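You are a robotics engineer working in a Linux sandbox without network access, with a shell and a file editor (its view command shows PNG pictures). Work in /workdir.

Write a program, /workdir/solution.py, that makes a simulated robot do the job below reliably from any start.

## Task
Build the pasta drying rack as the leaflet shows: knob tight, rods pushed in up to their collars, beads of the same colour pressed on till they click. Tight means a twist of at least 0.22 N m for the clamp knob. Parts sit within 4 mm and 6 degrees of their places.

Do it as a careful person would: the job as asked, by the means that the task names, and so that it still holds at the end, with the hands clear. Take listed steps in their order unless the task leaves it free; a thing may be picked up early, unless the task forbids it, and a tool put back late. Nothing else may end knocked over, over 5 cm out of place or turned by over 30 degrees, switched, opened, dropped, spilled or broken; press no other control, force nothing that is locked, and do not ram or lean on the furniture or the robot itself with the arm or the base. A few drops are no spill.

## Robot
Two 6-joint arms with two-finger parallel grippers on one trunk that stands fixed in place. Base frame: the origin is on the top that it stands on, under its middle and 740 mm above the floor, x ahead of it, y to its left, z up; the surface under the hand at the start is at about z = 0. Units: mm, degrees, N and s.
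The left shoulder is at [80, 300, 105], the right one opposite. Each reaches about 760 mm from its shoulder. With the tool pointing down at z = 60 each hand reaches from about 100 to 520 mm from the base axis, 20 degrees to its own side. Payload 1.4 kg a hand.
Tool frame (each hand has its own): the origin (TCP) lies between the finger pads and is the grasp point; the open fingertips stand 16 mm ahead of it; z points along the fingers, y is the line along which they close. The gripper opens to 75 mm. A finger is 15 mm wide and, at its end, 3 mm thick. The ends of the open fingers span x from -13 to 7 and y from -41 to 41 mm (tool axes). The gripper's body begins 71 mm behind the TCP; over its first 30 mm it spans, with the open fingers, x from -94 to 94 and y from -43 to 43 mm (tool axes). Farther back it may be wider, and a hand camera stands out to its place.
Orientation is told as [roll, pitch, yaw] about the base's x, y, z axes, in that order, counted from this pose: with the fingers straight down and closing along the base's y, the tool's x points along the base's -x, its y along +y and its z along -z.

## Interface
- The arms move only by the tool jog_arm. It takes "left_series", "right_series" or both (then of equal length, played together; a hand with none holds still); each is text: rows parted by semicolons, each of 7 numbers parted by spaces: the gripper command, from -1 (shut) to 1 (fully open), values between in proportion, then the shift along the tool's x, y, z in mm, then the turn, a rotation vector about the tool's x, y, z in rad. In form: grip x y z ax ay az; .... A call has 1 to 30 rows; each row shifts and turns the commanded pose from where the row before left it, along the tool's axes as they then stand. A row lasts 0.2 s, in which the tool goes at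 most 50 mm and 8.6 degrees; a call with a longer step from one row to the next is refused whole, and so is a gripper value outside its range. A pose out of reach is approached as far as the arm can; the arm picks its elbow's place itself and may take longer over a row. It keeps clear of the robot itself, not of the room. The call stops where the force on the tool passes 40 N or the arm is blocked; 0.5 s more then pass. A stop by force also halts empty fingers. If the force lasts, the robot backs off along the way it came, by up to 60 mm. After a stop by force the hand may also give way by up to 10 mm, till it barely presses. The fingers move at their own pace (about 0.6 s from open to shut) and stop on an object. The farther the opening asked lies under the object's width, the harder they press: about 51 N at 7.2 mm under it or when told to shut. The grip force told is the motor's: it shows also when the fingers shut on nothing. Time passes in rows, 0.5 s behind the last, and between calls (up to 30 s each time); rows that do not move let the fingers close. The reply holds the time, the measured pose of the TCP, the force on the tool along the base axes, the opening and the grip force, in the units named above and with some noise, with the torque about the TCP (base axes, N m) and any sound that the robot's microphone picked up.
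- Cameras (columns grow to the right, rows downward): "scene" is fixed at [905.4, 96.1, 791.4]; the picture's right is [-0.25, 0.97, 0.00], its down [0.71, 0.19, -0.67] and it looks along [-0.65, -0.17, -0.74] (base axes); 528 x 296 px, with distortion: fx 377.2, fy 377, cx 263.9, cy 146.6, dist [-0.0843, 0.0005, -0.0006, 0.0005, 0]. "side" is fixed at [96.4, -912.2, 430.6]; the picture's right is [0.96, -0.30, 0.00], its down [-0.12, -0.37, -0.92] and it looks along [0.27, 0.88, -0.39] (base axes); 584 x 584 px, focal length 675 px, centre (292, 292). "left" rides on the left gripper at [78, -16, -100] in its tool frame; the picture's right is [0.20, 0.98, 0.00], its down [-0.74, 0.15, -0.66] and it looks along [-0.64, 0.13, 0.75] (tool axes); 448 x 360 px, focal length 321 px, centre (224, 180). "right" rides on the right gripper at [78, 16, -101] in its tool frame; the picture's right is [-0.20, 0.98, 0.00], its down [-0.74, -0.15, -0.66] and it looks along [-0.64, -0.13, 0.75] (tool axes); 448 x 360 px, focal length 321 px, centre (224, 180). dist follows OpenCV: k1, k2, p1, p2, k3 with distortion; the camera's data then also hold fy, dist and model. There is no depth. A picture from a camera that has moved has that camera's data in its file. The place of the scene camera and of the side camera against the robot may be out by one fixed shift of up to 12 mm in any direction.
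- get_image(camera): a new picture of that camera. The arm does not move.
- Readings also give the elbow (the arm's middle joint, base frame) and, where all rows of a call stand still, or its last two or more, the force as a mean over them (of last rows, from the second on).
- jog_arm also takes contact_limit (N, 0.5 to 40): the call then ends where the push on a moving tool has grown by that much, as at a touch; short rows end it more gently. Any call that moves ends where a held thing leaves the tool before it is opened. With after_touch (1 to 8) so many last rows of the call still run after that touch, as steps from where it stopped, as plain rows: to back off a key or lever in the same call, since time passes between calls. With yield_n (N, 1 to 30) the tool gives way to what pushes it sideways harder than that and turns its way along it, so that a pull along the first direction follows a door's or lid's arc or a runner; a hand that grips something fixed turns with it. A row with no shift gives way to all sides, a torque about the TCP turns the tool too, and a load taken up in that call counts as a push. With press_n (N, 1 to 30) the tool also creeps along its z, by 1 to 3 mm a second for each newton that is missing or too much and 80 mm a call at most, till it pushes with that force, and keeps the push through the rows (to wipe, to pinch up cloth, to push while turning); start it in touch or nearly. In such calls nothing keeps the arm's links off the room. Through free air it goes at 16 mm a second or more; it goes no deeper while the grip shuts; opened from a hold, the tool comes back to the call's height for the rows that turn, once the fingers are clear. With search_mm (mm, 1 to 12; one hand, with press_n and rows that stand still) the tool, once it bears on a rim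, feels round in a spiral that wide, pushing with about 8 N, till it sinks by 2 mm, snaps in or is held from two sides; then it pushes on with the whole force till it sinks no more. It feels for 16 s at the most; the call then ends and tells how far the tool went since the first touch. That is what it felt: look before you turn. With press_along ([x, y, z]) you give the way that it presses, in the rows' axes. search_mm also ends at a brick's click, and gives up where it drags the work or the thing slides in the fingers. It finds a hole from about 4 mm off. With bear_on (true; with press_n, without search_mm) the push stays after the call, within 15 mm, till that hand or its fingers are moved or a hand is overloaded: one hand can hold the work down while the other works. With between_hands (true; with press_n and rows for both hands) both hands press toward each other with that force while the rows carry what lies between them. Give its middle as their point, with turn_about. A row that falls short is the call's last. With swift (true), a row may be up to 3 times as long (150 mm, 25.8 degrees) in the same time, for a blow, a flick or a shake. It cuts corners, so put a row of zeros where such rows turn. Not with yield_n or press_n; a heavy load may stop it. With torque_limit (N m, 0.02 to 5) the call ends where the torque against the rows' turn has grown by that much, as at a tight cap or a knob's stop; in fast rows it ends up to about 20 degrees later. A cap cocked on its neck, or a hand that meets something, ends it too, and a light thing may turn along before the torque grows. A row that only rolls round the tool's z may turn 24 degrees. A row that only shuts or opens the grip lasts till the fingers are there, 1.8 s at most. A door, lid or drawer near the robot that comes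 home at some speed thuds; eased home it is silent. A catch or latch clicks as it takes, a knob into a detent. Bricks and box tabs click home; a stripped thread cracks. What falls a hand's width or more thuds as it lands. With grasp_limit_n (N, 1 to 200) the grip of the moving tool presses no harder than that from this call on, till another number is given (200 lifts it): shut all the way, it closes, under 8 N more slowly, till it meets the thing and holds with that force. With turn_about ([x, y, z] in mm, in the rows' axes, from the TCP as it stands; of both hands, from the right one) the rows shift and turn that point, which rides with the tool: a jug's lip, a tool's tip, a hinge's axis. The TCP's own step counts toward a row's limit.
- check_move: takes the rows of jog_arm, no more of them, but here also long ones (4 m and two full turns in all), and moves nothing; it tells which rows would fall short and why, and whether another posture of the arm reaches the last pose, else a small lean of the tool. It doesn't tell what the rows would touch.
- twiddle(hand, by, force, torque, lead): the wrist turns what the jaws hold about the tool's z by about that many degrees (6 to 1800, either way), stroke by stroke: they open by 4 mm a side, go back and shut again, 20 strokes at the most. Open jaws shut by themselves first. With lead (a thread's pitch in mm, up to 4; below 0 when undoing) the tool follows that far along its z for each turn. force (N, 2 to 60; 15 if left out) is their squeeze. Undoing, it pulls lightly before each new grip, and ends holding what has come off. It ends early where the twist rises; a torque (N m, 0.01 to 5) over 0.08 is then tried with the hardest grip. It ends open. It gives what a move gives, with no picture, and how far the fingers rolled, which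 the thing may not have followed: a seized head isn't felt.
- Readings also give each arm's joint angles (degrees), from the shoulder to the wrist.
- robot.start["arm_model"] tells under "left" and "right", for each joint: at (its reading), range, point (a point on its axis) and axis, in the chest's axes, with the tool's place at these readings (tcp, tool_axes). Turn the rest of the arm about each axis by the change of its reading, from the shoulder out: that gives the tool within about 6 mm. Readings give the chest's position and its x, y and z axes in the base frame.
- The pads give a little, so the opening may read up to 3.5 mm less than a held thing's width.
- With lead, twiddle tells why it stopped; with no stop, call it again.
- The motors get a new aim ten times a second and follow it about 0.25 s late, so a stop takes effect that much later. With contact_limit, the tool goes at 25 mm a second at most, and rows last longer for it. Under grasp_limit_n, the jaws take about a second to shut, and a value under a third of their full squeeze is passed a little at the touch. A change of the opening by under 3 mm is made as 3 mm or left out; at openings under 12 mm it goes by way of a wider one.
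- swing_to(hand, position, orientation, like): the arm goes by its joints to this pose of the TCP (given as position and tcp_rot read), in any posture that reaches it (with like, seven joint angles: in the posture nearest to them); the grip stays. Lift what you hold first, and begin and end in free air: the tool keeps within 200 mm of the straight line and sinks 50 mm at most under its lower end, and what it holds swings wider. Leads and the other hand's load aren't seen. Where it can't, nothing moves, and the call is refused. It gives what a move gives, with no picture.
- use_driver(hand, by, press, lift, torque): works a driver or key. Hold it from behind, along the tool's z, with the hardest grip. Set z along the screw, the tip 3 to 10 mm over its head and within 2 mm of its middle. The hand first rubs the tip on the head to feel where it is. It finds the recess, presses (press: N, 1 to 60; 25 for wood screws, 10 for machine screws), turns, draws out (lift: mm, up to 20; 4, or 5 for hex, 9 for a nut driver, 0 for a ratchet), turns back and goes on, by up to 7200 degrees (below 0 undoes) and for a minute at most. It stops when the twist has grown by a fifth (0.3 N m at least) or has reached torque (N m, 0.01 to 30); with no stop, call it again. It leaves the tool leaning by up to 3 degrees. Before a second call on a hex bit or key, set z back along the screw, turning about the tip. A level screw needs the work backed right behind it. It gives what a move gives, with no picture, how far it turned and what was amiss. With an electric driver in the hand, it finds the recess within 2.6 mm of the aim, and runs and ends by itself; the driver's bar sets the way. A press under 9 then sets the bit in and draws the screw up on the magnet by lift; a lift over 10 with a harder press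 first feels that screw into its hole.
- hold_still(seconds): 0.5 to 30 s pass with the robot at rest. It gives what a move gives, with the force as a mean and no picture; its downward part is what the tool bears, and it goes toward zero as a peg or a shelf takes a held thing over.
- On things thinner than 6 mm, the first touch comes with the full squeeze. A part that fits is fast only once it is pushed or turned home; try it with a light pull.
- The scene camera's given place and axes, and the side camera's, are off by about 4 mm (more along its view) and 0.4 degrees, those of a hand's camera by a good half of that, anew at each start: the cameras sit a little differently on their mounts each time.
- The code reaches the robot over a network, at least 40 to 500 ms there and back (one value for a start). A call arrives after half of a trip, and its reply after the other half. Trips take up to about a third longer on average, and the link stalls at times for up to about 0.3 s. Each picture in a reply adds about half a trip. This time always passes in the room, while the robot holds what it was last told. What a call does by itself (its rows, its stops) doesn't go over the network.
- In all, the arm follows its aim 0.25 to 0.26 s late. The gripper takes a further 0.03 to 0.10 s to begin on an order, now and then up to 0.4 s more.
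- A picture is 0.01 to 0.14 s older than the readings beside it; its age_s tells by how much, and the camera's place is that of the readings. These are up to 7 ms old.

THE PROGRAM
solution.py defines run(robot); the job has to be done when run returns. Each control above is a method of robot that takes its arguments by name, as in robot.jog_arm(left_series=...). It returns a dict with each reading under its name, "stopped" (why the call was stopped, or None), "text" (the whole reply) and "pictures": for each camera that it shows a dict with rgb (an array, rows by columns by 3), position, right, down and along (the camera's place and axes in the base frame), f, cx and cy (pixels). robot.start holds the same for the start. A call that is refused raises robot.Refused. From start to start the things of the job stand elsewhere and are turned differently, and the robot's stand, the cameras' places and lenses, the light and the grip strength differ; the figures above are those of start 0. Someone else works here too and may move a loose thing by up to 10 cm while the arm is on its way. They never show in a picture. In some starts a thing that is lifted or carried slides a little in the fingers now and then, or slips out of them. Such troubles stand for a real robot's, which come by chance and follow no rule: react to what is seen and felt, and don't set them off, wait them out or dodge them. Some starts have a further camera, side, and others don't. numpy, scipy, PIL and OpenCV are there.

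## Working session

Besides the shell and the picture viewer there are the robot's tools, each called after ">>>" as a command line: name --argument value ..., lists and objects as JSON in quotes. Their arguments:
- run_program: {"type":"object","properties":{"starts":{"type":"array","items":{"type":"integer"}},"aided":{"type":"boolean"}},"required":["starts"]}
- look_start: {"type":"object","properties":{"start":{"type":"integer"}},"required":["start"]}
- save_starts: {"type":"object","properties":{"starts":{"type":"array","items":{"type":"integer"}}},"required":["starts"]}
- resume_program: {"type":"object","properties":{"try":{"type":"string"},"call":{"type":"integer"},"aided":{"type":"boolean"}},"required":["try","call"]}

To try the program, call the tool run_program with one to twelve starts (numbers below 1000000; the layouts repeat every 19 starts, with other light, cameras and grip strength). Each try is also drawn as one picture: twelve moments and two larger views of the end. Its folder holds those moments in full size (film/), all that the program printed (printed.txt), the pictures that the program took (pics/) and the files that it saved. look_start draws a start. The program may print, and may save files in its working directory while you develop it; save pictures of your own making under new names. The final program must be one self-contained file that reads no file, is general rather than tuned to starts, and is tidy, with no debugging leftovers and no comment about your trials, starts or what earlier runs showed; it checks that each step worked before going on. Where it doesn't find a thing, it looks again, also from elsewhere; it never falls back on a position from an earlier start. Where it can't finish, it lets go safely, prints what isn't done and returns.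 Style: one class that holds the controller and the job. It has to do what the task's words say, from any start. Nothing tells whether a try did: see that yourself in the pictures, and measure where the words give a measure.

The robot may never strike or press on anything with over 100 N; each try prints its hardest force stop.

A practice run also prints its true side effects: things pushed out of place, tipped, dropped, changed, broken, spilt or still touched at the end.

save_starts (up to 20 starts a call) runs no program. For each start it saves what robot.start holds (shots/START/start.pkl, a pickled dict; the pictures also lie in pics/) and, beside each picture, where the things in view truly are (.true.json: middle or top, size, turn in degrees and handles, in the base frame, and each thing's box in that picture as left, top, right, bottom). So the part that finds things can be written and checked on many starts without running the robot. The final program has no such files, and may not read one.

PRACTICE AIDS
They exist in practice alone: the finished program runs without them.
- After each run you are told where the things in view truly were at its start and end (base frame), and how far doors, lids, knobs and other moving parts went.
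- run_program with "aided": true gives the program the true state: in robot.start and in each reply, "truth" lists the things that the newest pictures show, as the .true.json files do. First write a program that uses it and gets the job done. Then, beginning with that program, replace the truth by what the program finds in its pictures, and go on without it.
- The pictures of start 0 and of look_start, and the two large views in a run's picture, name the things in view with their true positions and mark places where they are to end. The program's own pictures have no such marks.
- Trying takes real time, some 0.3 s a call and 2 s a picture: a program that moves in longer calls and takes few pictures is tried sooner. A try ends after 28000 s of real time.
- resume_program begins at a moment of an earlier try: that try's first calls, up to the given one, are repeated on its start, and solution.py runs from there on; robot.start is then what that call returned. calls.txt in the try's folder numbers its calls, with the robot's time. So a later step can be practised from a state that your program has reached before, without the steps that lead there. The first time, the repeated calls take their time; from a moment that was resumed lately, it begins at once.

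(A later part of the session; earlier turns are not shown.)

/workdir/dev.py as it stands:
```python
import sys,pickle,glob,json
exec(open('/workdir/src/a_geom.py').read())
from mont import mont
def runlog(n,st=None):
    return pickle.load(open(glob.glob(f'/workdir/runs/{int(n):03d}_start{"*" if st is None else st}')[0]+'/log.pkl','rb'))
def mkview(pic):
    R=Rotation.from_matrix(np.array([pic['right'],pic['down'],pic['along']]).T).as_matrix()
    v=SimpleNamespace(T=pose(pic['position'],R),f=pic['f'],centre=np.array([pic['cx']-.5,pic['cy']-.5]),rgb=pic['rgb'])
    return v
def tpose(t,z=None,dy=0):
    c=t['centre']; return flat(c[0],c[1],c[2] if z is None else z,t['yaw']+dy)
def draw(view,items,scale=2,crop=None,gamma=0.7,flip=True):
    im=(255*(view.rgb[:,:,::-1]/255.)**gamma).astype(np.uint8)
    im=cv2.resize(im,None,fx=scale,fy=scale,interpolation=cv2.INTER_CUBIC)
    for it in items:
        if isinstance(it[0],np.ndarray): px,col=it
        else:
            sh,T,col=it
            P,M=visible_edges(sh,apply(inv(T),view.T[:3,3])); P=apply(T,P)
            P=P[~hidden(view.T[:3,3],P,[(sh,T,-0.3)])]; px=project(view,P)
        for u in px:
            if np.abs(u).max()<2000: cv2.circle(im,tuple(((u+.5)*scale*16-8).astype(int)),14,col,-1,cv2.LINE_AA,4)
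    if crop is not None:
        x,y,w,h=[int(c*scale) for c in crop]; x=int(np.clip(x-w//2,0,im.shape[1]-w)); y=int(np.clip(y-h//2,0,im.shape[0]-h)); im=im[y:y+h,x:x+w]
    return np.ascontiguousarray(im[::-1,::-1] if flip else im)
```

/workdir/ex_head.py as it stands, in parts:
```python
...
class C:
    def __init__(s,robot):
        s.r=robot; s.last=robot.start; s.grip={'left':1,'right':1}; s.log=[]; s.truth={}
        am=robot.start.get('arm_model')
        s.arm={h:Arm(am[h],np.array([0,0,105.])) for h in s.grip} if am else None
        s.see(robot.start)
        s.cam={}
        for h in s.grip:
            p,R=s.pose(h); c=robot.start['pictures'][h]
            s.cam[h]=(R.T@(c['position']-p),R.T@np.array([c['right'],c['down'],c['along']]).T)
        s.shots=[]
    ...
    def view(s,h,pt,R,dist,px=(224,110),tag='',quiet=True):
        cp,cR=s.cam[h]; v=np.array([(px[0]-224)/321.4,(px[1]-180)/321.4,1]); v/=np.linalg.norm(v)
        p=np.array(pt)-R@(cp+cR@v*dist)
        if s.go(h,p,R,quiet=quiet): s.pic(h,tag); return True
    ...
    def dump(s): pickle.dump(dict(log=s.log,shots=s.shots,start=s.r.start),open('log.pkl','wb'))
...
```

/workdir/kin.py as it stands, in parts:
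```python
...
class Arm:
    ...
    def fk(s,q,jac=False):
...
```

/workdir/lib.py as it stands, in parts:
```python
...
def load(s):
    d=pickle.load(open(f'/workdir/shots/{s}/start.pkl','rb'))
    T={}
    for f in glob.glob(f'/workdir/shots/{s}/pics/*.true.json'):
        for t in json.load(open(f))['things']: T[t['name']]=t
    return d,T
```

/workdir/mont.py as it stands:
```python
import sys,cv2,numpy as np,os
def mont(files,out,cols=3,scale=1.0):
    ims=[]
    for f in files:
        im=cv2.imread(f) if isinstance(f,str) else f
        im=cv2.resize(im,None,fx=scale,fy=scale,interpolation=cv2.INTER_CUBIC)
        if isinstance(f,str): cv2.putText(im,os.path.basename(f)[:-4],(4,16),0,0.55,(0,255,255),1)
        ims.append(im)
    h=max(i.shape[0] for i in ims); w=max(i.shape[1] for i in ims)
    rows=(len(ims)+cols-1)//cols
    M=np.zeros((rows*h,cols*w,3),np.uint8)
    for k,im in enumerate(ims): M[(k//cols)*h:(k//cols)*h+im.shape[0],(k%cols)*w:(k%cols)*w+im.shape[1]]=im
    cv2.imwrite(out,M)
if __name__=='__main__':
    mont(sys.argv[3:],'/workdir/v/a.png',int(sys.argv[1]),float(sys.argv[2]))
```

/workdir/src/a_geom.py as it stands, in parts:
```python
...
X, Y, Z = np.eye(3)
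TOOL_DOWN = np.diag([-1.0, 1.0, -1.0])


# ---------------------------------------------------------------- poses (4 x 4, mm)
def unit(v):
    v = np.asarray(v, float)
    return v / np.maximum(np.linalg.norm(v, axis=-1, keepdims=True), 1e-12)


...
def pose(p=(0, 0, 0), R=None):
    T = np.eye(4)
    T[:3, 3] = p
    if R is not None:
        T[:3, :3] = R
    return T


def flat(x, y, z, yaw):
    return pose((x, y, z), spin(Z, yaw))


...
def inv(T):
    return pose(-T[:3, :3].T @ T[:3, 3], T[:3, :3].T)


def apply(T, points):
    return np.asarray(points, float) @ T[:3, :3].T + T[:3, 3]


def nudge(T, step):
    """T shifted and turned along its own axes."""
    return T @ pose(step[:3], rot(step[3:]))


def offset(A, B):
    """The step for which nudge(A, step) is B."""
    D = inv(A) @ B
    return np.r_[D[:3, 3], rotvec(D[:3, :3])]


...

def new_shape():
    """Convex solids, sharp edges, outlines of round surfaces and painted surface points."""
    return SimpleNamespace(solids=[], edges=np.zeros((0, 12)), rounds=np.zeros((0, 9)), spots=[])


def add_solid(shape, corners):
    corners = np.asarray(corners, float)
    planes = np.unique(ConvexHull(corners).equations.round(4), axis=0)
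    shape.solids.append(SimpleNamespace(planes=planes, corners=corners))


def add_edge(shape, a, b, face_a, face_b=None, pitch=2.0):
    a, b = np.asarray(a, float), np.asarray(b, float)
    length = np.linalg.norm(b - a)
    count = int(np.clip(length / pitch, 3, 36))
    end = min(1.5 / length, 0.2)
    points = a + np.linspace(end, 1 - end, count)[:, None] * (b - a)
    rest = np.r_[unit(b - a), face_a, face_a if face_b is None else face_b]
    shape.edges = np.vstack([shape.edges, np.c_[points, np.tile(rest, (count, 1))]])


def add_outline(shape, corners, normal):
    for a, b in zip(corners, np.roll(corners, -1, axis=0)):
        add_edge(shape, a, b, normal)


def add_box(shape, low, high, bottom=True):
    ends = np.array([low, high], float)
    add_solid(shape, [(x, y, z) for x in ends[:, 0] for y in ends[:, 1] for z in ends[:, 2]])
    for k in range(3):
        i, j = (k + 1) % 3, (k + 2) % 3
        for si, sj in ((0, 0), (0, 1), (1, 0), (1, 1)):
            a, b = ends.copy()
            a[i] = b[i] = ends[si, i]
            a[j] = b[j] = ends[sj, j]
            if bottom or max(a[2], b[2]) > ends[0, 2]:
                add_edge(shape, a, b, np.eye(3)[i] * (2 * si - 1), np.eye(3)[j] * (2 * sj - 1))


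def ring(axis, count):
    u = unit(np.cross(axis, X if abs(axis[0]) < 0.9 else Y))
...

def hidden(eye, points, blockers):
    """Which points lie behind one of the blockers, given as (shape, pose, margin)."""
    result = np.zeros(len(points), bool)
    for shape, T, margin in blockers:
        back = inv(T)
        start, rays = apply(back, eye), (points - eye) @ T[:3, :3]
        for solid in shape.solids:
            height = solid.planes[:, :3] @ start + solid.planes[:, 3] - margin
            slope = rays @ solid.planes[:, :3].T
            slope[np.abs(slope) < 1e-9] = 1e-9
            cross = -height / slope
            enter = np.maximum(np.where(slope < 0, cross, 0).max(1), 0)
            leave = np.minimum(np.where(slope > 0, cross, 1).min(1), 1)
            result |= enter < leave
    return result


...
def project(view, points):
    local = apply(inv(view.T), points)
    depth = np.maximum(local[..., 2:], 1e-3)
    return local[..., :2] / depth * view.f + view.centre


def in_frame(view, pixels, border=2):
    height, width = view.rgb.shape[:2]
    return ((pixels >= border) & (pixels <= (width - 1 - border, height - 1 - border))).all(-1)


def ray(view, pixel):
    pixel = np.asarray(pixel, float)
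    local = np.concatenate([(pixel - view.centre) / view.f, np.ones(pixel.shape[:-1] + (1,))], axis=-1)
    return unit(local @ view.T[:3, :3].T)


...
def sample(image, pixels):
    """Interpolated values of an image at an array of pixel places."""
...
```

View /workdir/v/a.png

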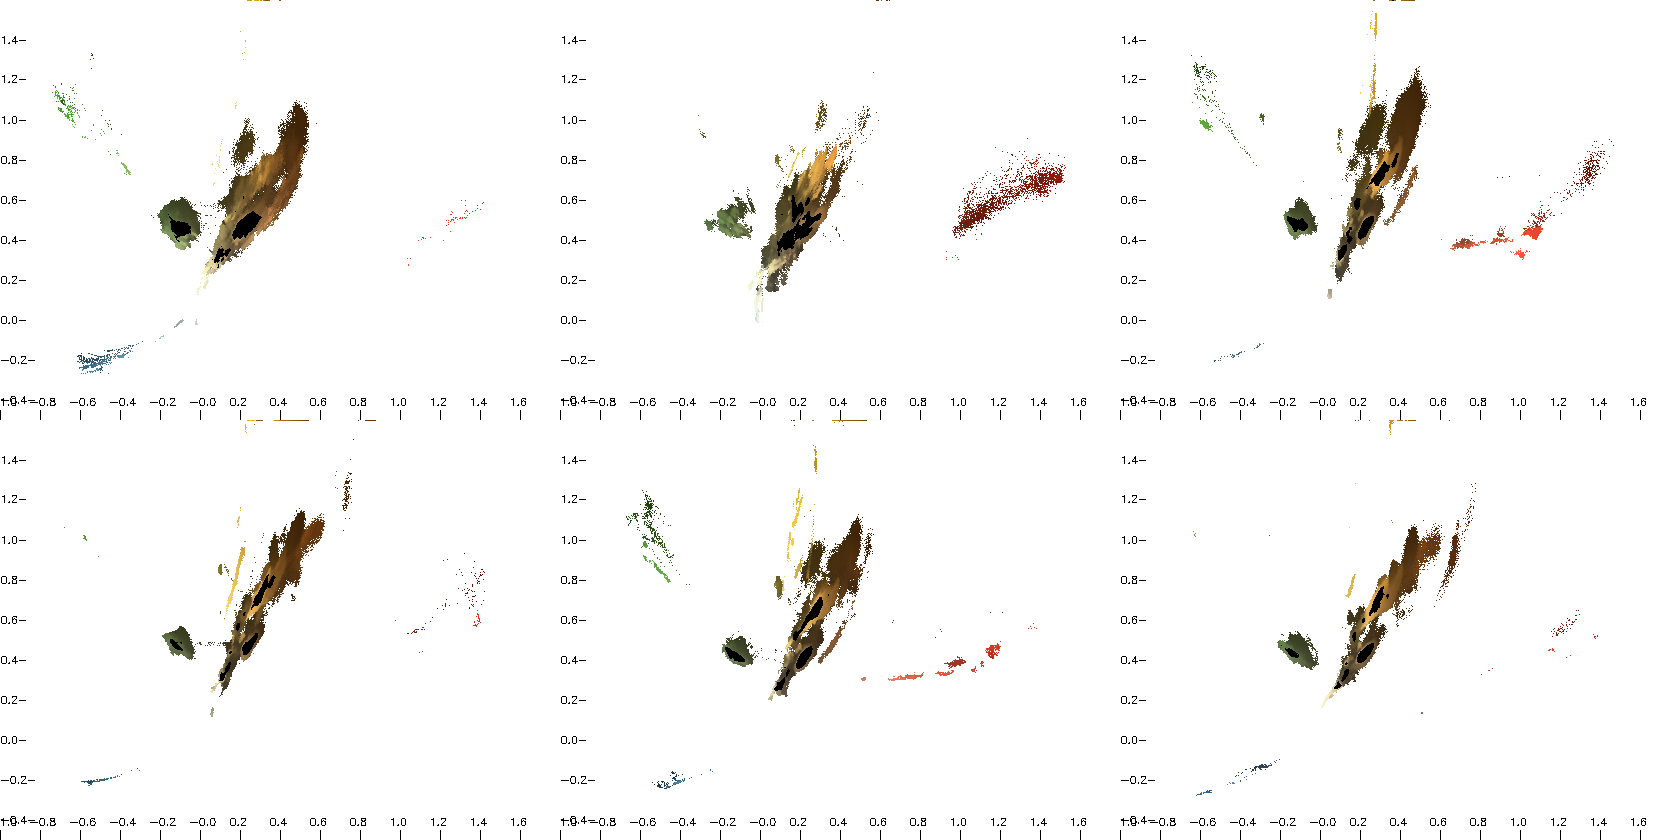

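```bash
cd /workdir; python3 - <<'E'
s=open('src/a_geom.py').read()
i=s.index('def new_shape'); j=s.index('def hidden')
new='''def new_shape():
    """Convex solids, sharp edges, outlines of round surfaces and painted surface points."""
    return SimpleNamespace(solids=[], edges=np.zeros((0, 16)), rounds=np.zeros((0, 10)), spots=np.zeros((0, 7)))


def add_solid(shape, corners):
    corners = np.asarray(corners, float)
    planes = np.unique(ConvexHull(corners).equations.round(4), axis=0)
    shape.solids.append(SimpleNamespace(planes=planes, corners=corners))


def add_edge_points(shape, paint, *columns):
    """Columns: point, tangent, the normals of the two faces, the side on which the paint lies."""
    rows = np.hstack(np.broadcast_arrays(*columns))
    shape.edges = np.vstack([shape.edges, np.c_[rows, np.full(len(rows), PAINTS.index(paint))]])


def add_edge(shape, paint, a, b, face_a, face_b, inward):
    a, b = np.asarray(a, float), np.asarray(b, float)
    length = np.linalg.norm(b - a)
    end = min(1.5 / length, 0.2)
    points = a + np.linspace(end, 1 - end, int(np.clip(length / 2, 3, 36)))[:, None] * (b - a)
    add_edge_points(shape, paint, points, unit(b - a), face_a, face_b, inward)


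def add_outline(shape, paint, corners, normal, inside=True):
    """A mark or a hole on a flat face; the paint lies inside or outside of it."""
    corners = np.asarray(corners, float)
    for a, b in zip(corners, np.roll(corners, -1, axis=0)):
        across = unit(np.cross(normal, b - a))
        across *= np.sign(across @ (corners.mean(0) - a)) * (1 if inside else -1)
        add_edge(shape, paint, a, b, normal, normal, across)


def add_box(shape, paint, low, high, bottom=True):
    ends = np.array([low, high], float)
    add_solid(shape, grid(*ends.T))
    for k in range(3):
        i, j = (k + 1) % 3, (k + 2) % 3
        for si, sj in ((0, 0), (0, 1), (1, 0), (1, 1)):
            a, b = ends.copy()
            a[i] = b[i] = ends[si, i]
            a[j] = b[j] = ends[sj, j]
            faces = np.eye(3)[i] * (2 * si - 1), np.eye(3)[j] * (2 * sj - 1)
            if bottom or max(a[2], b[2]) > ends[0, 2]:
                add_edge(shape, paint, a, b, *faces, -faces[0] - faces[1])


def ring(axis, count):
    u = unit(np.cross(axis, X if abs(axis[0]) < 0.9 else Y))
    turn = np.linspace(0, 2 * np.pi, count, endpoint=False)[:, None]
    return np.cos(turn) * u + np.sin(turn) * np.cross(axis, u)


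def add_circle(shape, paint, centre, axis, radius, inside=True):
    """A round mark or hole on a flat face whose normal is the axis."""
    out = ring(axis, int(np.clip(4 * radius, 14, 48)))
    add_edge_points(shape, paint, centre + radius * out, np.cross(axis, out), axis, axis, -out if inside else out)


def add_lathe(shape, paint, axis, profile, rims=()):
    """A convex turned body from (place on the axis, radius) pairs; rims are its sharp corners."""
    profile = np.asarray(profile, float)
    add_solid(shape, np.vstack([z * axis + r * ring(axis, 12) for z, r in profile]))
    steps = np.diff(profile, axis=0)
    normals = np.vstack([(0, -1), unit(np.c_[steps[:, 0], -steps[:, 1]]), (0, 1)])
    for start, step, normal in zip(profile, steps, normals[1:]):
        count = int(np.clip(np.hypot(*step) / 1.5, 1, 40))
        for z, r in start + (np.arange(count)[:, None] + 0.5) / count * step:
            shape.rounds = np.vstack([shape.rounds, np.r_[z * axis, axis, r, normal, PAINTS.index(paint)]])
    for i in rims:
        z, r = profile[i]
        out = ring(axis, int(np.clip(4 * r, 14, 60)))
        faces = [nr * out + nz * axis for nr, nz in normals[i:i + 2]]
        add_edge_points(shape, paint, z * axis + r * out, np.cross(axis, out), *faces, -faces[0] - faces[1])


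def add_spots(shape, paint, points, normals):
    rows = np.hstack(np.broadcast_arrays(np.atleast_2d(points), normals))
    shape.spots = np.vstack([shape.spots, np.c_[rows, np.full(len(rows), PAINTS.index(paint))]])


def grid(xs, ys, zs):
    return np.stack(np.meshgrid(xs, ys, zs, indexing="ij"), -1).reshape(-1, 3).astype(float)


def rectangle(half_x, half_y, z):
    return grid([-half_x, half_x], [-half_y, half_y], z)[[0, 1, 3, 2]]


def visible_edges(shape, eye):
    """Points on the edges that face the eye, the directions out of their paint, and the paints."""
    E = shape.edges
    sight = unit(eye - E[:, :3])
    across = np.cross(E[:, 3:6], sight)
    across *= -np.sign((across * E[:, 12:15]).sum(1, keepdims=True) + 1e-9)
    keep = np.maximum((sight * E[:, 6:9]).sum(1), (sight * E[:, 9:12]).sum(1)) > 0.1
    keep &= np.linalg.norm(across, axis=1) > 0.15
    rows = [np.c_[E[keep, :3], unit(across[keep]), E[keep, 15]]]
    S = shape.rounds
    sight, axis = eye - S[:, :3], S[:, 3:6]
    height = (sight * axis).sum(1)
    side = sight - height[:, None] * axis
    cosine = (S[:, 6] - S[:, 8] * height / S[:, 7]) / np.maximum(np.linalg.norm(side, axis=1), 1e-6)
    keep = np.abs(cosine) < 0.97
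    S, axis, side, cosine = S[keep], axis[keep], unit(side[keep]), cosine[keep, None]
    for sign in (1, -1):
        out = cosine * side + sign * np.sqrt(1 - cosine ** 2) * np.cross(axis, side)
        rows.append(np.c_[S[:, :3] + S[:, 6:7] * out, S[:, 7:8] * out + S[:, 8:9] * axis, S[:, 9]])
    rows = np.vstack(rows)
    return rows[:, :3], rows[:, 3:6], rows[:, 6].astype(int)


'''
s=s[:i]+new+s[j:]
s=s.replace('''TOOL_DOWN = np.diag([-1.0, 1.0, -1.0])
''','''TOOL_DOWN = np.diag([-1.0, 1.0, -1.0])
PAINTS = ("any", "tray", "wood", "brown", "dark", "red", "yellow", "green", "blue")
''')
open('src/a_geom.py','w').write(s)
E
cat > src/b_vision.py <<'E'

def ramp(value, low, high):
    return np.clip((value - low) / (high - low), 0, 1)


def paint_maps(rgb, cast):
    """For each paint, how well each pixel agrees with it (0 to 1); cast is the camera's colour error."""
    smooth = cv2.GaussianBlur(rgb.astype(np.float32), (0, 0), 0.8)
    level = np.log(smooth + 6)
    warm, gold = level[..., 0] - level[..., 1] - cast[0], level[..., 1] - level[..., 2] - cast[1]
    bright = smooth.max(2)
    washed = ramp(bright, 235, 252)
    maps = {
        "any": np.ones_like(warm),
        "tray": ramp(warm, 0.06, -0.02) * ramp(warm, -0.36, -0.26) * ramp(gold, 0.2, 0.32) * ramp(gold, 0.8, 0.66),
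        "wood": ramp(gold + 0.25 * washed, 0.52, 0.62) * ramp(gold - 1.5 * warm, 0.05, 0.17)
        * ramp(warm + 0.2 * washed, 0.16, 0.24) * ramp(gold - 2 * warm - 0.15 * washed, 0.5, 0.35),
        "brown": ramp(warm, 0.28, 0.38) * ramp(gold - 1.5 * warm, 0.2, 0.05) * ramp(gold - 0.75 * warm, -0.1, 0.1),
        "dark": ramp(bright, 150, 90) * ramp(warm, -0.04, 0.04) * ramp(warm, 0.34, 0.24) * ramp(gold, 0.62, 0.48),
        "red": ramp(warm, 0.35, 0.55) * ramp(gold - 0.75 * warm, 0.1, -0.05),
        "yellow": ramp(gold - 2 * warm, 0.35, 0.55) * ramp(warm, -0.1, -0.02) * ramp(gold, 0.55, 0.7),
        "green": ramp(warm - 0.5 * gold, -0.44, -0.6) * ramp(warm, -0.08, -0.18),
        "blue": ramp(gold + warm, 0.2, -0.05),
    }
    return np.stack([maps[name] for name in PAINTS], -1).astype(np.float32)


def prepare(view, cast=(0.0, 0.0)):
    view.smooth = cv2.GaussianBlur(view.rgb.astype(np.float32), (0, 0), 0.6)
    view.paints = paint_maps(view.rgb, cast)
    return view


def paint_at(view, pixels, paints):
    """Agreement of the pixels (one row of them for each entry of paints) with those paints."""
    height, width = view.rgb.shape[:2]
    column = np.clip(np.rint(pixels[..., 0]), 0, width - 1).astype(int)
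    row = np.clip(np.rint(pixels[..., 1]), 0, height - 1).astype(int)
    return view.paints[row, column, paints.reshape((-1,) + (1,) * (pixels.ndim - 2))]


def outline(view, shape, T, blockers):
    """The shape's edge points that the view should show, with their pixels and directions."""
    eye = view.T[:3, 3]
    points, planes, paints = visible_edges(shape, apply(inv(T), eye))
    world = apply(T, points)
    pixels = project(view, world)
    keep = in_frame(view, pixels, 4) & ((world - eye) @ view.T[:3, 2] > 20)
    keep[keep] = ~hidden(eye, world[keep], [(shape, T, -0.3), *blockers])
    normals = unit((planes @ T[:3, :3].T @ view.T[:3, :3])[:, :2])
    return SimpleNamespace(points=points[keep], pixels=pixels[keep], normals=normals[keep], paints=paints[keep])


def edge_profiles(view, edges, reach):
    """Along each edge point's normal: how much each place looks like that edge, and its exact offset."""
    steps = np.arange(-reach - 2, reach + 3)
    line = edges.pixels[:, None] + steps[:, None] * edges.normals[:, None]
    along = edges.normals[:, None, ::-1] * (1.2, -1.2)
    colour = sum(sample(view.smooth, line + k * along) for k in (-1, 0, 1)) / 3
    slope = np.linalg.norm(colour[:, 2:] - colour[:, :-2], axis=2)
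    before, middle, after = slope[:, :-2], slope[:, 1:-1], slope[:, 2:]
    peak = (middle >= before) & (middle > after)
    places = steps[2:-2] + np.where(peak, 0.5 * (after - before) / np.maximum(2 * middle - before - after, 1e-3), 0)
    contrast = middle / (colour[:, 2:-2].mean(2) + 30)
    own = paint_at(view, line[:, 2:-2] - 2 * edges.normals[:, None], edges.paints)
    worth = peak * ramp(contrast, 0.05, 0.25) * (0.25 + 0.75 * own) * in_frame(view, line[:, 2:-2])
    return worth, places


def edge_slopes(view, T, edges):
    """How far each edge point moves along its normal, in pixels, for a nudge of the shape."""
    in_view = inv(view.T) @ T
    local = apply(in_view, edges.points)
    n, depth = edges.normals, local[:, 2:]
    push = np.c_[n, -(n * local[:, :2]).sum(1, keepdims=True) / depth] * view.f / depth @ in_view[:3, :3]
    return np.c_[push, np.cross(edges.points, push)]


def fit_edges(view, shape, start, expected, spread, blockers, reach=8):
    """Fits a shape to the picture's edges, from start on, held to expected by the covariance spread."""
    T, firmness = start, np.linalg.inv(spread + np.diag([1e-4] * 3 + [1e-8] * 3))
    for reach in (reach, max(reach // 2, 3), 3, 2):
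        edges = outline(view, shape, T, blockers)
        if len(edges.points) < 10:
            return None
        worth, places = edge_profiles(view, edges, reach + 1)
        slopes, pull = edge_slopes(view, T, edges), offset(T, expected)
        rows, step = np.arange(len(worth)), np.zeros(6)
        for width in np.geomspace(reach * 0.6, max(reach * 0.2, 0.6), 5):
            miss = places - (slopes @ step)[:, None]
            votes = worth / (1 + (miss / width) ** 2) ** 2
            best = votes.argmax(1)
            weight = votes[rows, best] / (0.6 + width) ** 2
            information = slopes.T @ (slopes * weight[:, None])
            step = np.linalg.solve(information + firmness, slopes.T @ (weight * places[rows, best]) + firmness @ pull)
        T = nudge(T, step)
    support = (worth * np.exp(-(miss / 1.3) ** 2)).max(1)
    return SimpleNamespace(T=T, information=information, match=support.mean(), count=len(support), edges=edges,
                           support=support, miss=miss[rows, best])


def slide_search(view, edges, reach, rolls=(0.0,)):
    """The best turn of the camera (a shift of the picture and a roll) for edges that lie far off."""
    blurred = np.log(cv2.GaussianBlur(view.smooth, (0, 0), 1.5) + 30)
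    pick = slice(None, None, max(1, len(edges.points) // 250))
    normals, paints = edges.normals[pick, None], edges.paints[pick]
    rays = ray(view, edges.pixels[pick]) @ view.T[:3, :3]
    shifts = grid(np.arange(-reach, reach + 1, 3), np.arange(-reach, reach + 1, 3), np.radians(rolls) * view.f) / view.f
    turns = Rotation.from_rotvec(shifts).as_matrix()
    local = np.einsum("kji,nj->nki", turns, rays)
    pixels = local[..., :2] / local[..., 2:] * view.f + view.centre
    inner, outer = pixels - 3 * normals, pixels + 3 * normals
    contrast = ramp(np.linalg.norm(sample(blurred, inner) - sample(blurred, outer), axis=2), 0.05, 0.4)
    own = paint_at(view, inner, paints)
    score = (contrast * (0.15 + own) * (1.3 - paint_at(view, outer, paints)) * in_frame(view, pixels)).sum(0)
    return turns[score.argmax()]

E
sed -i "s#exec(open('/workdir/src/a_geom.py').read())#for _f in sorted(glob.glob('/workdir/src/[a-c]_*.py')): exec(compile(open(_f).read(),_f,'exec'))#; s/P,M=visible_edges/P,M,_=visible_edges/; s/    return v$/    return prepare(v)/" dev.py
cat > t3.py <<'E'
from dev import *
def hand_shape(gap):
    sh=new_shape()
    for s in(1,-1):
        add_solid(sh,[(x,s*(gap/2+y),z) for x,y,z in((-5,0,16),(5,0,16),(-5,3,16),(5,3,16),(8,0,-50),(8,30,-50),(-50,0,-50),(-50,30,-50),(-94,0,-48),(-94,28,-48),(-94,0,-60),(-94,28,-60),(8,0,-60),(8,30,-60))])
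    add_solid(sh,grid([-94,10],[-45,45],[-85,-60]))
    return sh
HS=hand_shape(75)
def tool(s):
    h=s['cam']; r=s['read']; return pose(r[h+'_position'],Rotation.from_euler('xyz',r[h+'_tcp_rot'],degrees=True).as_matrix()@TOOL_DOWN)
def merge(items):
    out=new_shape()
    for sh,T in items:
        R=T[:3,:3]; E=sh.edges.copy(); E[:,:3]=apply(T,E[:,:3])
        for k in(3,6,9,12): E[:,k:k+3]=E[:,k:k+3]@R.T
        out.edges=np.vstack([out.edges,E])
        S=sh.rounds.copy(); S[:,:3]=apply(T,S[:,:3]); S[:,3:6]=S[:,3:6]@R.T; out.rounds=np.vstack([out.rounds,S])
        for so in sh.solids: add_solid(out,apply(T,so.corners))
    return out
base=new_shape(); add_box(base,'wood',(-95,-75,0),(95,75,30),False); add_outline(base,'wood',rectangle(13,9,30),Z,False)
tray=new_shape(); add_box(tray,'tray',(-120,-120,0),(120,120,16),False)
rh=new_shape(); add_box(rh,'tray',(-100,-140,0),(100,140,8),False)
if __name__=='__main__':
  ims=[];out={}
  for st in(5,7,11):
    S=runlog(5,st)['shots']; res=[]
    for i,s in enumerate(S):
        v=mkview(s['pic']); t=s['truth']; T0=v.T.copy(); th=tool(s)
        sc=merge([(base,tpose(t['pasta rack base'],0,90)),(tray,tpose(t['pasta rack parts holder'],0,90)),(rh,tpose(t['rod holder'],0,90))])
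        bl=[(HS,th,1.5)]
        e=outline(v,sc,np.eye(4),bl)
        R=slide_search(v,e,42,(-4,-2,0,2,4))
        T=v.T@pose(R=R.T)@inv(v.T)
        f=None
        for k in range(2):
            f=fit_edges(v,sc,T,T,np.diag([50.**2]*3+[.1**2]*3),bl,10); T=f.T
        C=inv(f.T)@v.T; d=offset(th,inv(f.T)@th)
        res.append(dict(i=i,C=C,match=f.match,n=f.count))
        if st==11: print(i,s['cam'],'%.2f %d'%(f.match,f.count),d[:3].round(1),np.degrees(d[3:]).round(1),np.round(s['read'][s['cam']+'_joint angles']).astype(int))
        if st==11 and i%4==0: ims.append(draw(v,[(f.edges.pixels[f.support>.2],(255,0,0)),(f.edges.pixels[f.support<=.2],(0,0,255))],1))
    out[st]=res
  pickle.dump(out,open('cal5.pkl','wb')); mont(ims,'v/a.png',4)
E
time python3 t3.py
```

```text
0 left 0.64 149 [-2.5 18.6  5.3] [-4.3  1.9  0.5] [48 27  0 82 49 86 43]
1 left 0.57 299 [14.2  4.8  4.4] [ 0.3  4.2 -1.1] [ 33   2   0  96  62  67 -30]
2 left 0.70 167 [0.3 8.8 3.1] [-4.7  1.8  0.7] [ 39 -10   0  96  81  94  42]
3 left 0.60 271 [12.8 15.3  4.1] [-2.   4.5  1.6] [ 62  14   0  77  76 101   0]
4 left 0.70 270 [ 1.8 20.3  9.2] [-4.3  1.5  2.9] [ 69  13   0  91  52 113  46]
5 left 0.61 118 [8.8 6.1 4.8] [-2.6  4.2  0.2] [ 24 -31   0 130  51  85   8]
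6 left 0.76 226 [ 7.  18.4  4.4] [-3.3  3.6  1.6] [58 27  0 70 68 99 20]
7 left 0.75 317 [-5.5 19.6  8.6] [-5.  0.  2.] [ 69  10   0  85  64 103  65]
8 left 0.68 159 [ 4.8 10.   5.8] [-3.9  2.8  0.5] [ 33 -36   0 124  65  89  30]
9 left 0.61 259 [12.9 15.3  3.7] [-2.1  4.7  1.1] [56  1  0 98 58 93  0]
10 left 0.70 254 [-1.6 19.   4.5] [-4.7  1.8  1.3] [60 26  0 64 76 95 45]
11 left 0.47 215 [ 5.2 -5.1  4.3] [ 2.8  3.7 -0.9] [ 14  -6   0 117  54  74 -65]
12 left 0.75 289 [-7.1 15.4 11.7] [-4.5 -1.3  3.3] [ 73  29   0  72  66 118  77]
13 left 0.66 240 [13.3 11.8  0.3] [-1.2  4.6 -0.3] [44 29  0 76 56 74 -9]
14 left 0.67 239 [ 5.3 -4.1  0.5] [ 2.7  3.8 -1. ] [ -2 -17   0 107  81  71 -56]
15 left 0.72 258 [10.1 17.9  4.5] [-2.8  4.1  2. ] [ 63  21   0  76  69 104  11]
16 left 0.65 240 [ 2.2 15.5  2.2] [-4.   2.5  0.2] [48 31  0 60 77 78 32]
17 left 0.76 205 [ 6.6 -1.9 -0.4] [ 1.9  4.4 -0.7] [  6 -19   0 114  74  75 -44]
18 left 0.82 232 [-4.4 16.6  9.3] [-4.7  0.3  3. ] [ 67  42   0  54  76 116  59]
19 left 0.63 251 [17.   9.7  3.5] [-0.3  4.9  1.5] [ 57  22   0  78  62  97 -20]
20 left 0.58 372 [-2.6 -7.5  6.3] [ 4.1  0.2 -2.1] [ -32  -24    0  120   81   56 -109]
21 left 0.67 272 [12.3 13.2  2. ] [-1.7  4.2 -0.4] [45 20  0 72 71 78 -5]
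22 left 0.75 350 [-11.7  13.   14.5] [-3.8 -3.   3.8] [ 86  29   0  64  80 124  98]
23 left 0.17 264 [ 16.5 -14.5  -8.6] [6.9 6.8 0.4] [12  2  0 94 80 72  6]
24 right 0.84 270 [  2.4 -19.   10.9] [ 3.9  2.2 -3.1] [ 67  -3   0 104  72 118  54]
25 right 0.77 204 [  0.6 -11.9   5. ] [ 3.6  2.5 -1.1] [34  6  0 99 61 90 50]
26 right 0.62 71 [18.  19.9 -8.3] [0.8 0.3 2.5] [-26  14   0  94  70  71 -47]
27 right 0.74 385 [8.4 2.9 5.8] [-3.9  0.1  0.4] [  4  -7   0  95  83  74 -88]
28 right 0.74 286 [  0.5 -19.8  13.4] [ 4.1  1.2 -3.6] [ 78  -3   0 110  73 124  65]
29 right 0.53 178 [17.2  3.9 14.5] [ 3.5  0.2 -0.3] [ 24 -47   0 133  65 102   5]
30 right 0.84 280 [14.   2.8  6.8] [-3.8  1.7 -0.8] [ 26 -10   0 100  76  92 -69]
31 right 0.76 308 [ 9.2 -4.1  4.1] [-2.1  3.   0.6] [ 14  -3   0 110  61  65 -34]
32 right 0.38 160 [ 2.4 15.1 -1.5] [-1.   1.1  0.6] [-49 -15   0 125  62  58 -55]
33 right 0.73 288 [15.  -3.2  8.8] [-1.9  3.2 -0.4] [ 22 -52   0 135  62  81 -30]
34 right 0.79 280 [11.8  1.9  3. ] [-4.   0.7  0.2] [ 16   5   0  90  79  78 -83]
35 right 0.67 74 [8.6 6.8 7.4] [-1.2  3.9  0.4] [-23 -15   0 123  47  78 -10]
36 right 0.81 228 [  1.9 -15.4   6.6] [ 3.4  2.9 -1.4] [ 42  -4   0 104  62  97  46]
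37 right 0.76 269 [ -4.6 -13.    9.7] [ 4.3  1.1 -2. ] [ 55  22   0  77  84 110  67]
38 right 0.65 104 [-3.7  7.   9.5] [-3.7 -0.1  1.3] [-34  -2   0 113  59  67 -86]
39 right 0.90 268 [  8.  -16.4   7.1] [ 2.3  3.8 -2. ] [ 48  -9   0 111  60 103  27]
40 right 0.79 304 [10.4 -3.4  1.1] [-2.6  3.2  0.5] [ 17   4   0  96  70  69 -41]
41 right 0.64 107 [  3.7   0.7 -13.3] [-2.3  1.6  1.1] [ -16    3    0   98   71   87 -101]
42 right 0.82 196 [  4.6 -15.1   6.6] [ 2.7  3.6 -1.5] [ 40   1   0 111  50  99  34]
43 right 0.82 303 [14.7 -7.3  7.3] [-1.3  3.9 -0.6] [ 30 -20   0 116  60  84 -18]
44 right 0.62 102 [1.8 9.2 7.2] [-3.5  1.9  0.8] [-29 -12   0 118  57  74 -55]
45 right 0.70 256 [ 9.7 -0.2  8.8] [-2.2  3.2  0.8] [ -6 -45   0 135  62  69 -31]
46 right 0.67 299 [-1.4  0.2  5.3] [-2.7 -0.5  1.4] [-22  -7   0 115  81  53 -97]
47 right 0.78 167 [ 4.9 11.5  6.6] [-2.4  3.6  1.7] [-48 -28   0 115  83  63 -27]
real	0m39.784s
user	0m36.280s
sys	0m3.531s
```

View /workdir/v/a.png

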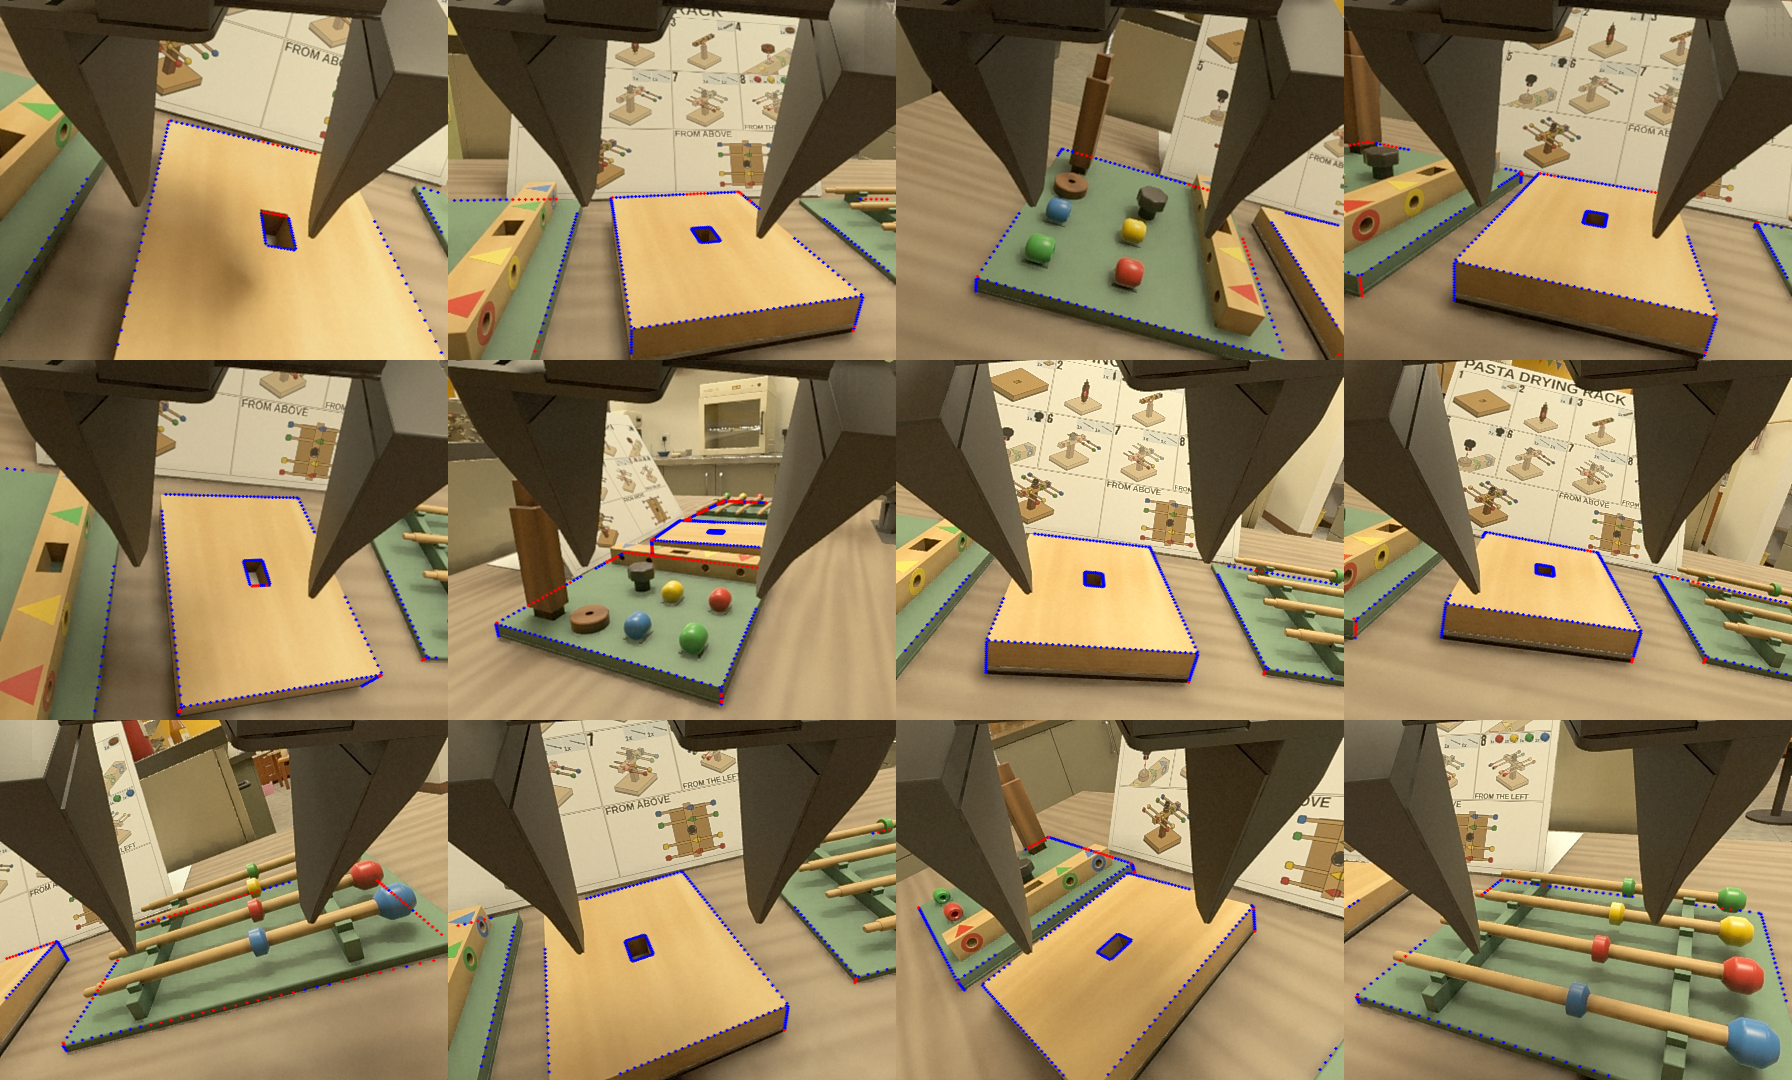

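```bash
cd /workdir; cat > t4.py <<'E'
from t3 import *
from kin import Arm
cal=pickle.load(open('cal5.pkl','rb'))
OB={'pasta rack base':base,'pasta rack parts holder':tray,'rod holder':rh}
data={}
for st in(5,7,11):
    D=runlog(5,st); S=D['shots']; rows=[]
    for r in cal[st]:
        s=S[r['i']]
        if r['match']<0.55 or (st==7 and r['i']>=31): continue
        v=mkview(s['pic']); T0=v.T.copy(); v.T=r['C']; th=tool(s); th2=v.T@inv(T0)@th
        obs=[]
        for k,(n,sh) in enumerate(OB.items()):
            T=tpose(s['truth'][n],0,90); e=outline(v,sh,T,[(HS,th2,1.5)])
            if len(e.points)<10: continue
            w,pl=edge_profiles(v,e,3); b=(w/(1+(pl/2)**2)).argmax(1); ar=np.arange(len(b)); ok=w[ar,b]>0.45
            obs.append((k,e.points[ok],e.normals[ok],(e.pixels+e.normals*pl[ar,b][:,None])[ok]))
        h=s['cam']; q=np.array(s['read'][h+'_joint angles'])[[0,1,3,4,5,6]]
        qp=np.array(S[r['i']-1]['read'][h+'_joint angles'])[[0,1,3,4,5,6]]
        rows.append(dict(h=h,q=q,dq=q-qp,th=th,mount=inv(th)@T0,obs=obs,i=r['i'],C=r['C'],F=np.r_[s['read'][h+'_force'],s['read'][h+'_moment']]))
    data[st]=(rows,[tpose(S[0]['truth'][n],0,90) for n in OB],D['start']['arm_model'])
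pickle.dump(data,open('cal5b.pkl','wb'))
E
python3 t4.py
cat > t5.py <<'E'
from dev import *
from kin import Arm
np.set_printoptions(linewidth=200,suppress=True,precision=2)
data=pickle.load(open('cal5b.pkl','rb'))
def grav(A,q):
    p,R,J,P=A.fk(q,True); ax=J[3:].T
    ms=[(1.4,(P[1]+P[2])/2,1),(1.0,(P[2]+P[3])/2,2),(0.45,P[4],3),(0.4,P[5],4),(0.7,P[5]+R[:,2]*50,5)]
    return np.array([sum(ax[j]@np.cross(c-P[j],[0,0,-9.81e-3*m]) for m,c,k in ms if k>=j) for j in range(6)])
for st,(rows,T0,am) in data.items():
  arms={h:Arm(am[h],np.array([0,0,105.])) for h in am if h in('left','right')}
  for r in rows:
    r['g']=grav(arms[r['h']],r['q']); r['fk']=inv(pose(*arms[r['h']].fk(r['q'])))
  for model in(['off','cam'],['off','cam','sag'],['off','cam','sag','gain'],['off','cam','sag','gain','back'],['off','cam','sag','gain','back','gs']):
    sig={'off':[3]*6,'cam':[3,3,3,.4,.4,.4],'sag':[1]*6,'gain':[.03]*6,'back':[.3]*6,'gs':[.3]*6}
    n=6*len(model); sg=np.r_[np.concatenate([sig[m] for m in model]*2),[.4,.4,.4]*3]
    def cam(x,r):
        p=dict(zip(model,x[(0 if r['h']=='left' else n):][:n].reshape(-1,6))); z=np.zeros(6)
        dq=p['off']+p.get('sag',z)*r['g']+p.get('gain',z)*(r['q']-arms[r['h']].q0)+p.get('back',z)*np.tanh(r['dq'])+p.get('gs',z)*np.tanh(r['g']*20)
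        return nudge(pose(*arms[r['h']].fk(r['q']+dq))@r['fk']@r['th']@r['mount'],np.r_[p['cam'][:3],np.radians(p['cam'][3:])])
    def pix(C,x,r):
        out=[]
        for k,P,N,U in r['obs']:
            o=x[2*n+3*k:]; L=apply(inv(C)@T0[k]@flat(o[0],o[1],0,o[2]),P[::2]); out.append(((L[:,:2]/L[:,2:]*321.4+(223.5,179.5)-U[::2])*N[::2]).sum(1))
        return np.concatenate(out)
    x=np.zeros(len(sg))
    f=lambda x: np.concatenate([pix(cam(x,r),x,r)*.3 for r in rows]+[x/sg])
    x=least_squares(f,x,x_scale=sg,max_nfev=8).x; x=least_squares(f,x,x_scale=sg,loss='soft_l1',f_scale=.3,max_nfev=8).x
    E=[];px=[];p2=[]
    for r in rows:
        C=cam(x,r); px.append(np.median(np.abs(pix(C,x,r))))
        d=least_squares(lambda d:np.r_[pix(nudge(C,d),x,r),d[:3]/2,d[3:]/.01],np.zeros(6),loss='soft_l1',f_scale=.5).x
        p2.append(np.median(np.abs(pix(nudge(C,d),x,r))))
        o=offset(C@inv(r['mount']),nudge(C,d)@inv(r['mount'])); E.append(np.r_[o[:3],np.degrees(o[3:])])
    print(st,model,'px %.2f free %.2f'%(np.mean(px),np.mean(p2)),'rms',np.sqrt(np.mean(np.square(E),0)))
    if len(model) in(3,6):
        for h in(0,1): print('     ',*[m+str(x[h*n+6*k:][:6]*(100 if m=='gain' else 1)) for k,m in enumerate(model)])
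E
time python3 t5.py
```

```text
5 ['off', 'cam'] px 0.81 free 0.24 rms [1.86 1.3  1.26 0.57 0.72 0.35]
5 ['off', 'cam', 'sag'] px 0.73 free 0.24 rms [1.87 1.21 1.3  0.51 0.72 0.3 ]
      off[-0.45 -0.43 -0.35 -0.1  -2.28 -0.18] cam[-1.27 -2.09 -2.04  0.01 -0.13 -0.02] sag[-0.    0.07  0.11  0.29  0.55 -0.  ]
      off[ 0.16 -0.26 -0.01  0.77  2.54  1.52] cam[ 0.94  1.54  2.59 -0.11 -0.18 -0.25] sag[-0.    0.06  0.08  0.23  0.3  -0.  ]
5 ['off', 'cam', 'sag', 'gain'] px 0.67 free 0.22 rms [1.83 1.32 1.39 0.53 0.74 0.36]
5 ['off', 'cam', 'sag', 'gain', 'back'] px 0.52 free 0.21 rms [1.81 1.26 1.45 0.51 0.72 0.35]
5 ['off', 'cam', 'sag', 'gain', 'back', 'gs'] px 0.49 free 0.21 rms [1.81 1.25 1.47 0.49 0.73 0.31]
      off[-1.06 -0.16 -0.36 -0.08 -2.17 -0.29] cam[-0.97 -2.13 -1.91 -0.05 -0.14 -0.04] sag[ 0.    0.03  0.12  0.32 -0.14 -0.  ] gain[ 0.47  0.46 -0.19 -0.07  0.02  0.46] back[-0.13 -0.09 -0.07 -0.04 -0.06 -0.1 ] gs[-0.   -0.   -0.   -0.01  0.13 -0.  ]
      off[ 0.79 -0.14 -2.53  0.86  2.61  1.2 ] cam[ 0.19  0.51  4.02 -0.19 -0.15 -0.09] sag[-0.    0.09  0.38 -0.14  0.05  0.  ] gain[-0.93 -1.24  0.16  0.31 -0.44 -0.28] back[-0.17  0.01 -0.01 -0.02 -0.05 -0.07] gs[ 0.   -0.   -0.01  0.17  0.02  0.  ]
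7 ['off', 'cam'] px 0.75 free 0.16 rms [0.84 1.21 1.38 0.37 0.28 0.18]
7 ['off', 'cam', 'sag'] px 0.61 free 0.16 rms [0.73 0.95 1.19 0.29 0.26 0.15]
      off[ 0.58 -0.72 -1.06 -1.25  1.28  0.79] cam[-1.31 -1.26 -0.56 -0.19  0.19  0.15] sag[ 0.    0.07  0.23 -0.06  0.11  0.  ]
      off[ 0.09 -0.34 -0.79 -1.3  -0.1   0.5 ] cam[-0.13 -1.26 -5.48 -0.29 -0.31 -0.19] sag[ 0.    0.09  0.11  0.75 -0.87  0.  ]
7 ['off', 'cam', 'sag', 'gain'] px 0.59 free 0.16 rms [0.73 1.03 1.21 0.3  0.26 0.17]
7 ['off', 'cam', 'sag', 'gain', 'back'] px 0.41 free 0.16 rms [0.55 0.83 0.77 0.3  0.22 0.17]
7 ['off', 'cam', 'sag', 'gain', 'back', 'gs'] px 0.38 free 0.16 rms [0.47 0.86 0.72 0.31 0.19 0.14]
      off[ 0.5  -0.74  0.16 -1.28  1.33  0.83] cam[-0.6  -0.68 -0.69 -0.23  0.07  0.07] sag[ 0.    0.04  0.04  0.03  0.02 -0.  ] gain[ 0.53  0.35 -0.02 -0.07 -0.08  0.21] back[-0.15 -0.02 -0.   -0.01 -0.02 -0.03] gs[ 0.    0.28  0.   -0.01  0.07 -0.  ]
      off[  0.32  -1.03 -10.86  -1.59   0.51   0.88] cam[ 1.74 -4.98 -7.61  0.09  0.12  0.04] sag[-0.    0.23  1.79  2.06 -0.01 -0.  ] gain[-0.16 -0.13 -1.6   0.62  0.22 -0.17] back[-0.1   0.04  0.2   0.25  0.05 -0.05] gs[ 0.   -0.01 -0.01 -0.01 -0.43 -0.  ]
11 ['off', 'cam'] px 0.79 free 0.20 rms [1.23 0.86 3.24 0.33 0.46 0.26]
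11 ['off', 'cam', 'sag'] px 0.70 free 0.19 rms [1.28 0.78 3.3  0.3  0.46 0.25]
      off[ 0.4  -0.26  0.06  4.16  1.59 -0.62] cam[-0.38 -3.15 -3.64 -0.34 -0.03 -0.02] sag[ 0.    0.04  0.11  0.1   0.31 -0.  ]
      off[-0.07 -0.52  1.44  3.66 -0.21 -0.35] cam[ 0.62 -3.97 -3.3  -0.02 -0.02 -0.56] sag[ 0.    0.07 -0.09  0.36 -0.08  0.  ]
11 ['off', 'cam', 'sag', 'gain'] px 0.60 free 0.18 rms [1.35 0.57 3.36 0.26 0.42 0.27]
11 ['off', 'cam', 'sag', 'gain', 'back'] px 0.52 free 0.18 rms [1.39 0.56 3.38 0.27 0.43 0.27]
11 ['off', 'cam', 'sag', 'gain', 'back', 'gs'] px 0.52 free 0.18 rms [1.37 0.52 3.37 0.25 0.42 0.26]
      off[ 0.46  0.03 -1.9   3.38  1.65 -0.86] cam[-0.21 -0.77 -6.05 -0.28 -0.04 -0.02] sag[-0.    0.05  0.5   0.35 -0.03  0.  ] gain[-0.6  -0.97 -0.6   1.95 -0.44 -0.43] back[-0.13 -0.01  0.   -0.04  0.02  0.  ] gs[-0.    0.   -0.01  0.01 -0.02 -0.  ]
      off[-0.01  2.64  0.5   2.52 -0.2  -0.53] cam[ 0.59 -0.23 -5.81  0.01 -0.13 -0.52] sag[ 0.   -0.31  0.25  0.71  1.13 -0.  ] gain[-0.52  4.09 -0.18  2.66  2.2  -0.36] back[-0.1  -0.   -0.   -0.05 -0.04  0.02] gs[-0.    0.27  0.    0.02 -0.03 -0.  ]
real	2m31.051s
user	2m51.169s
sys	0m0.292s
```

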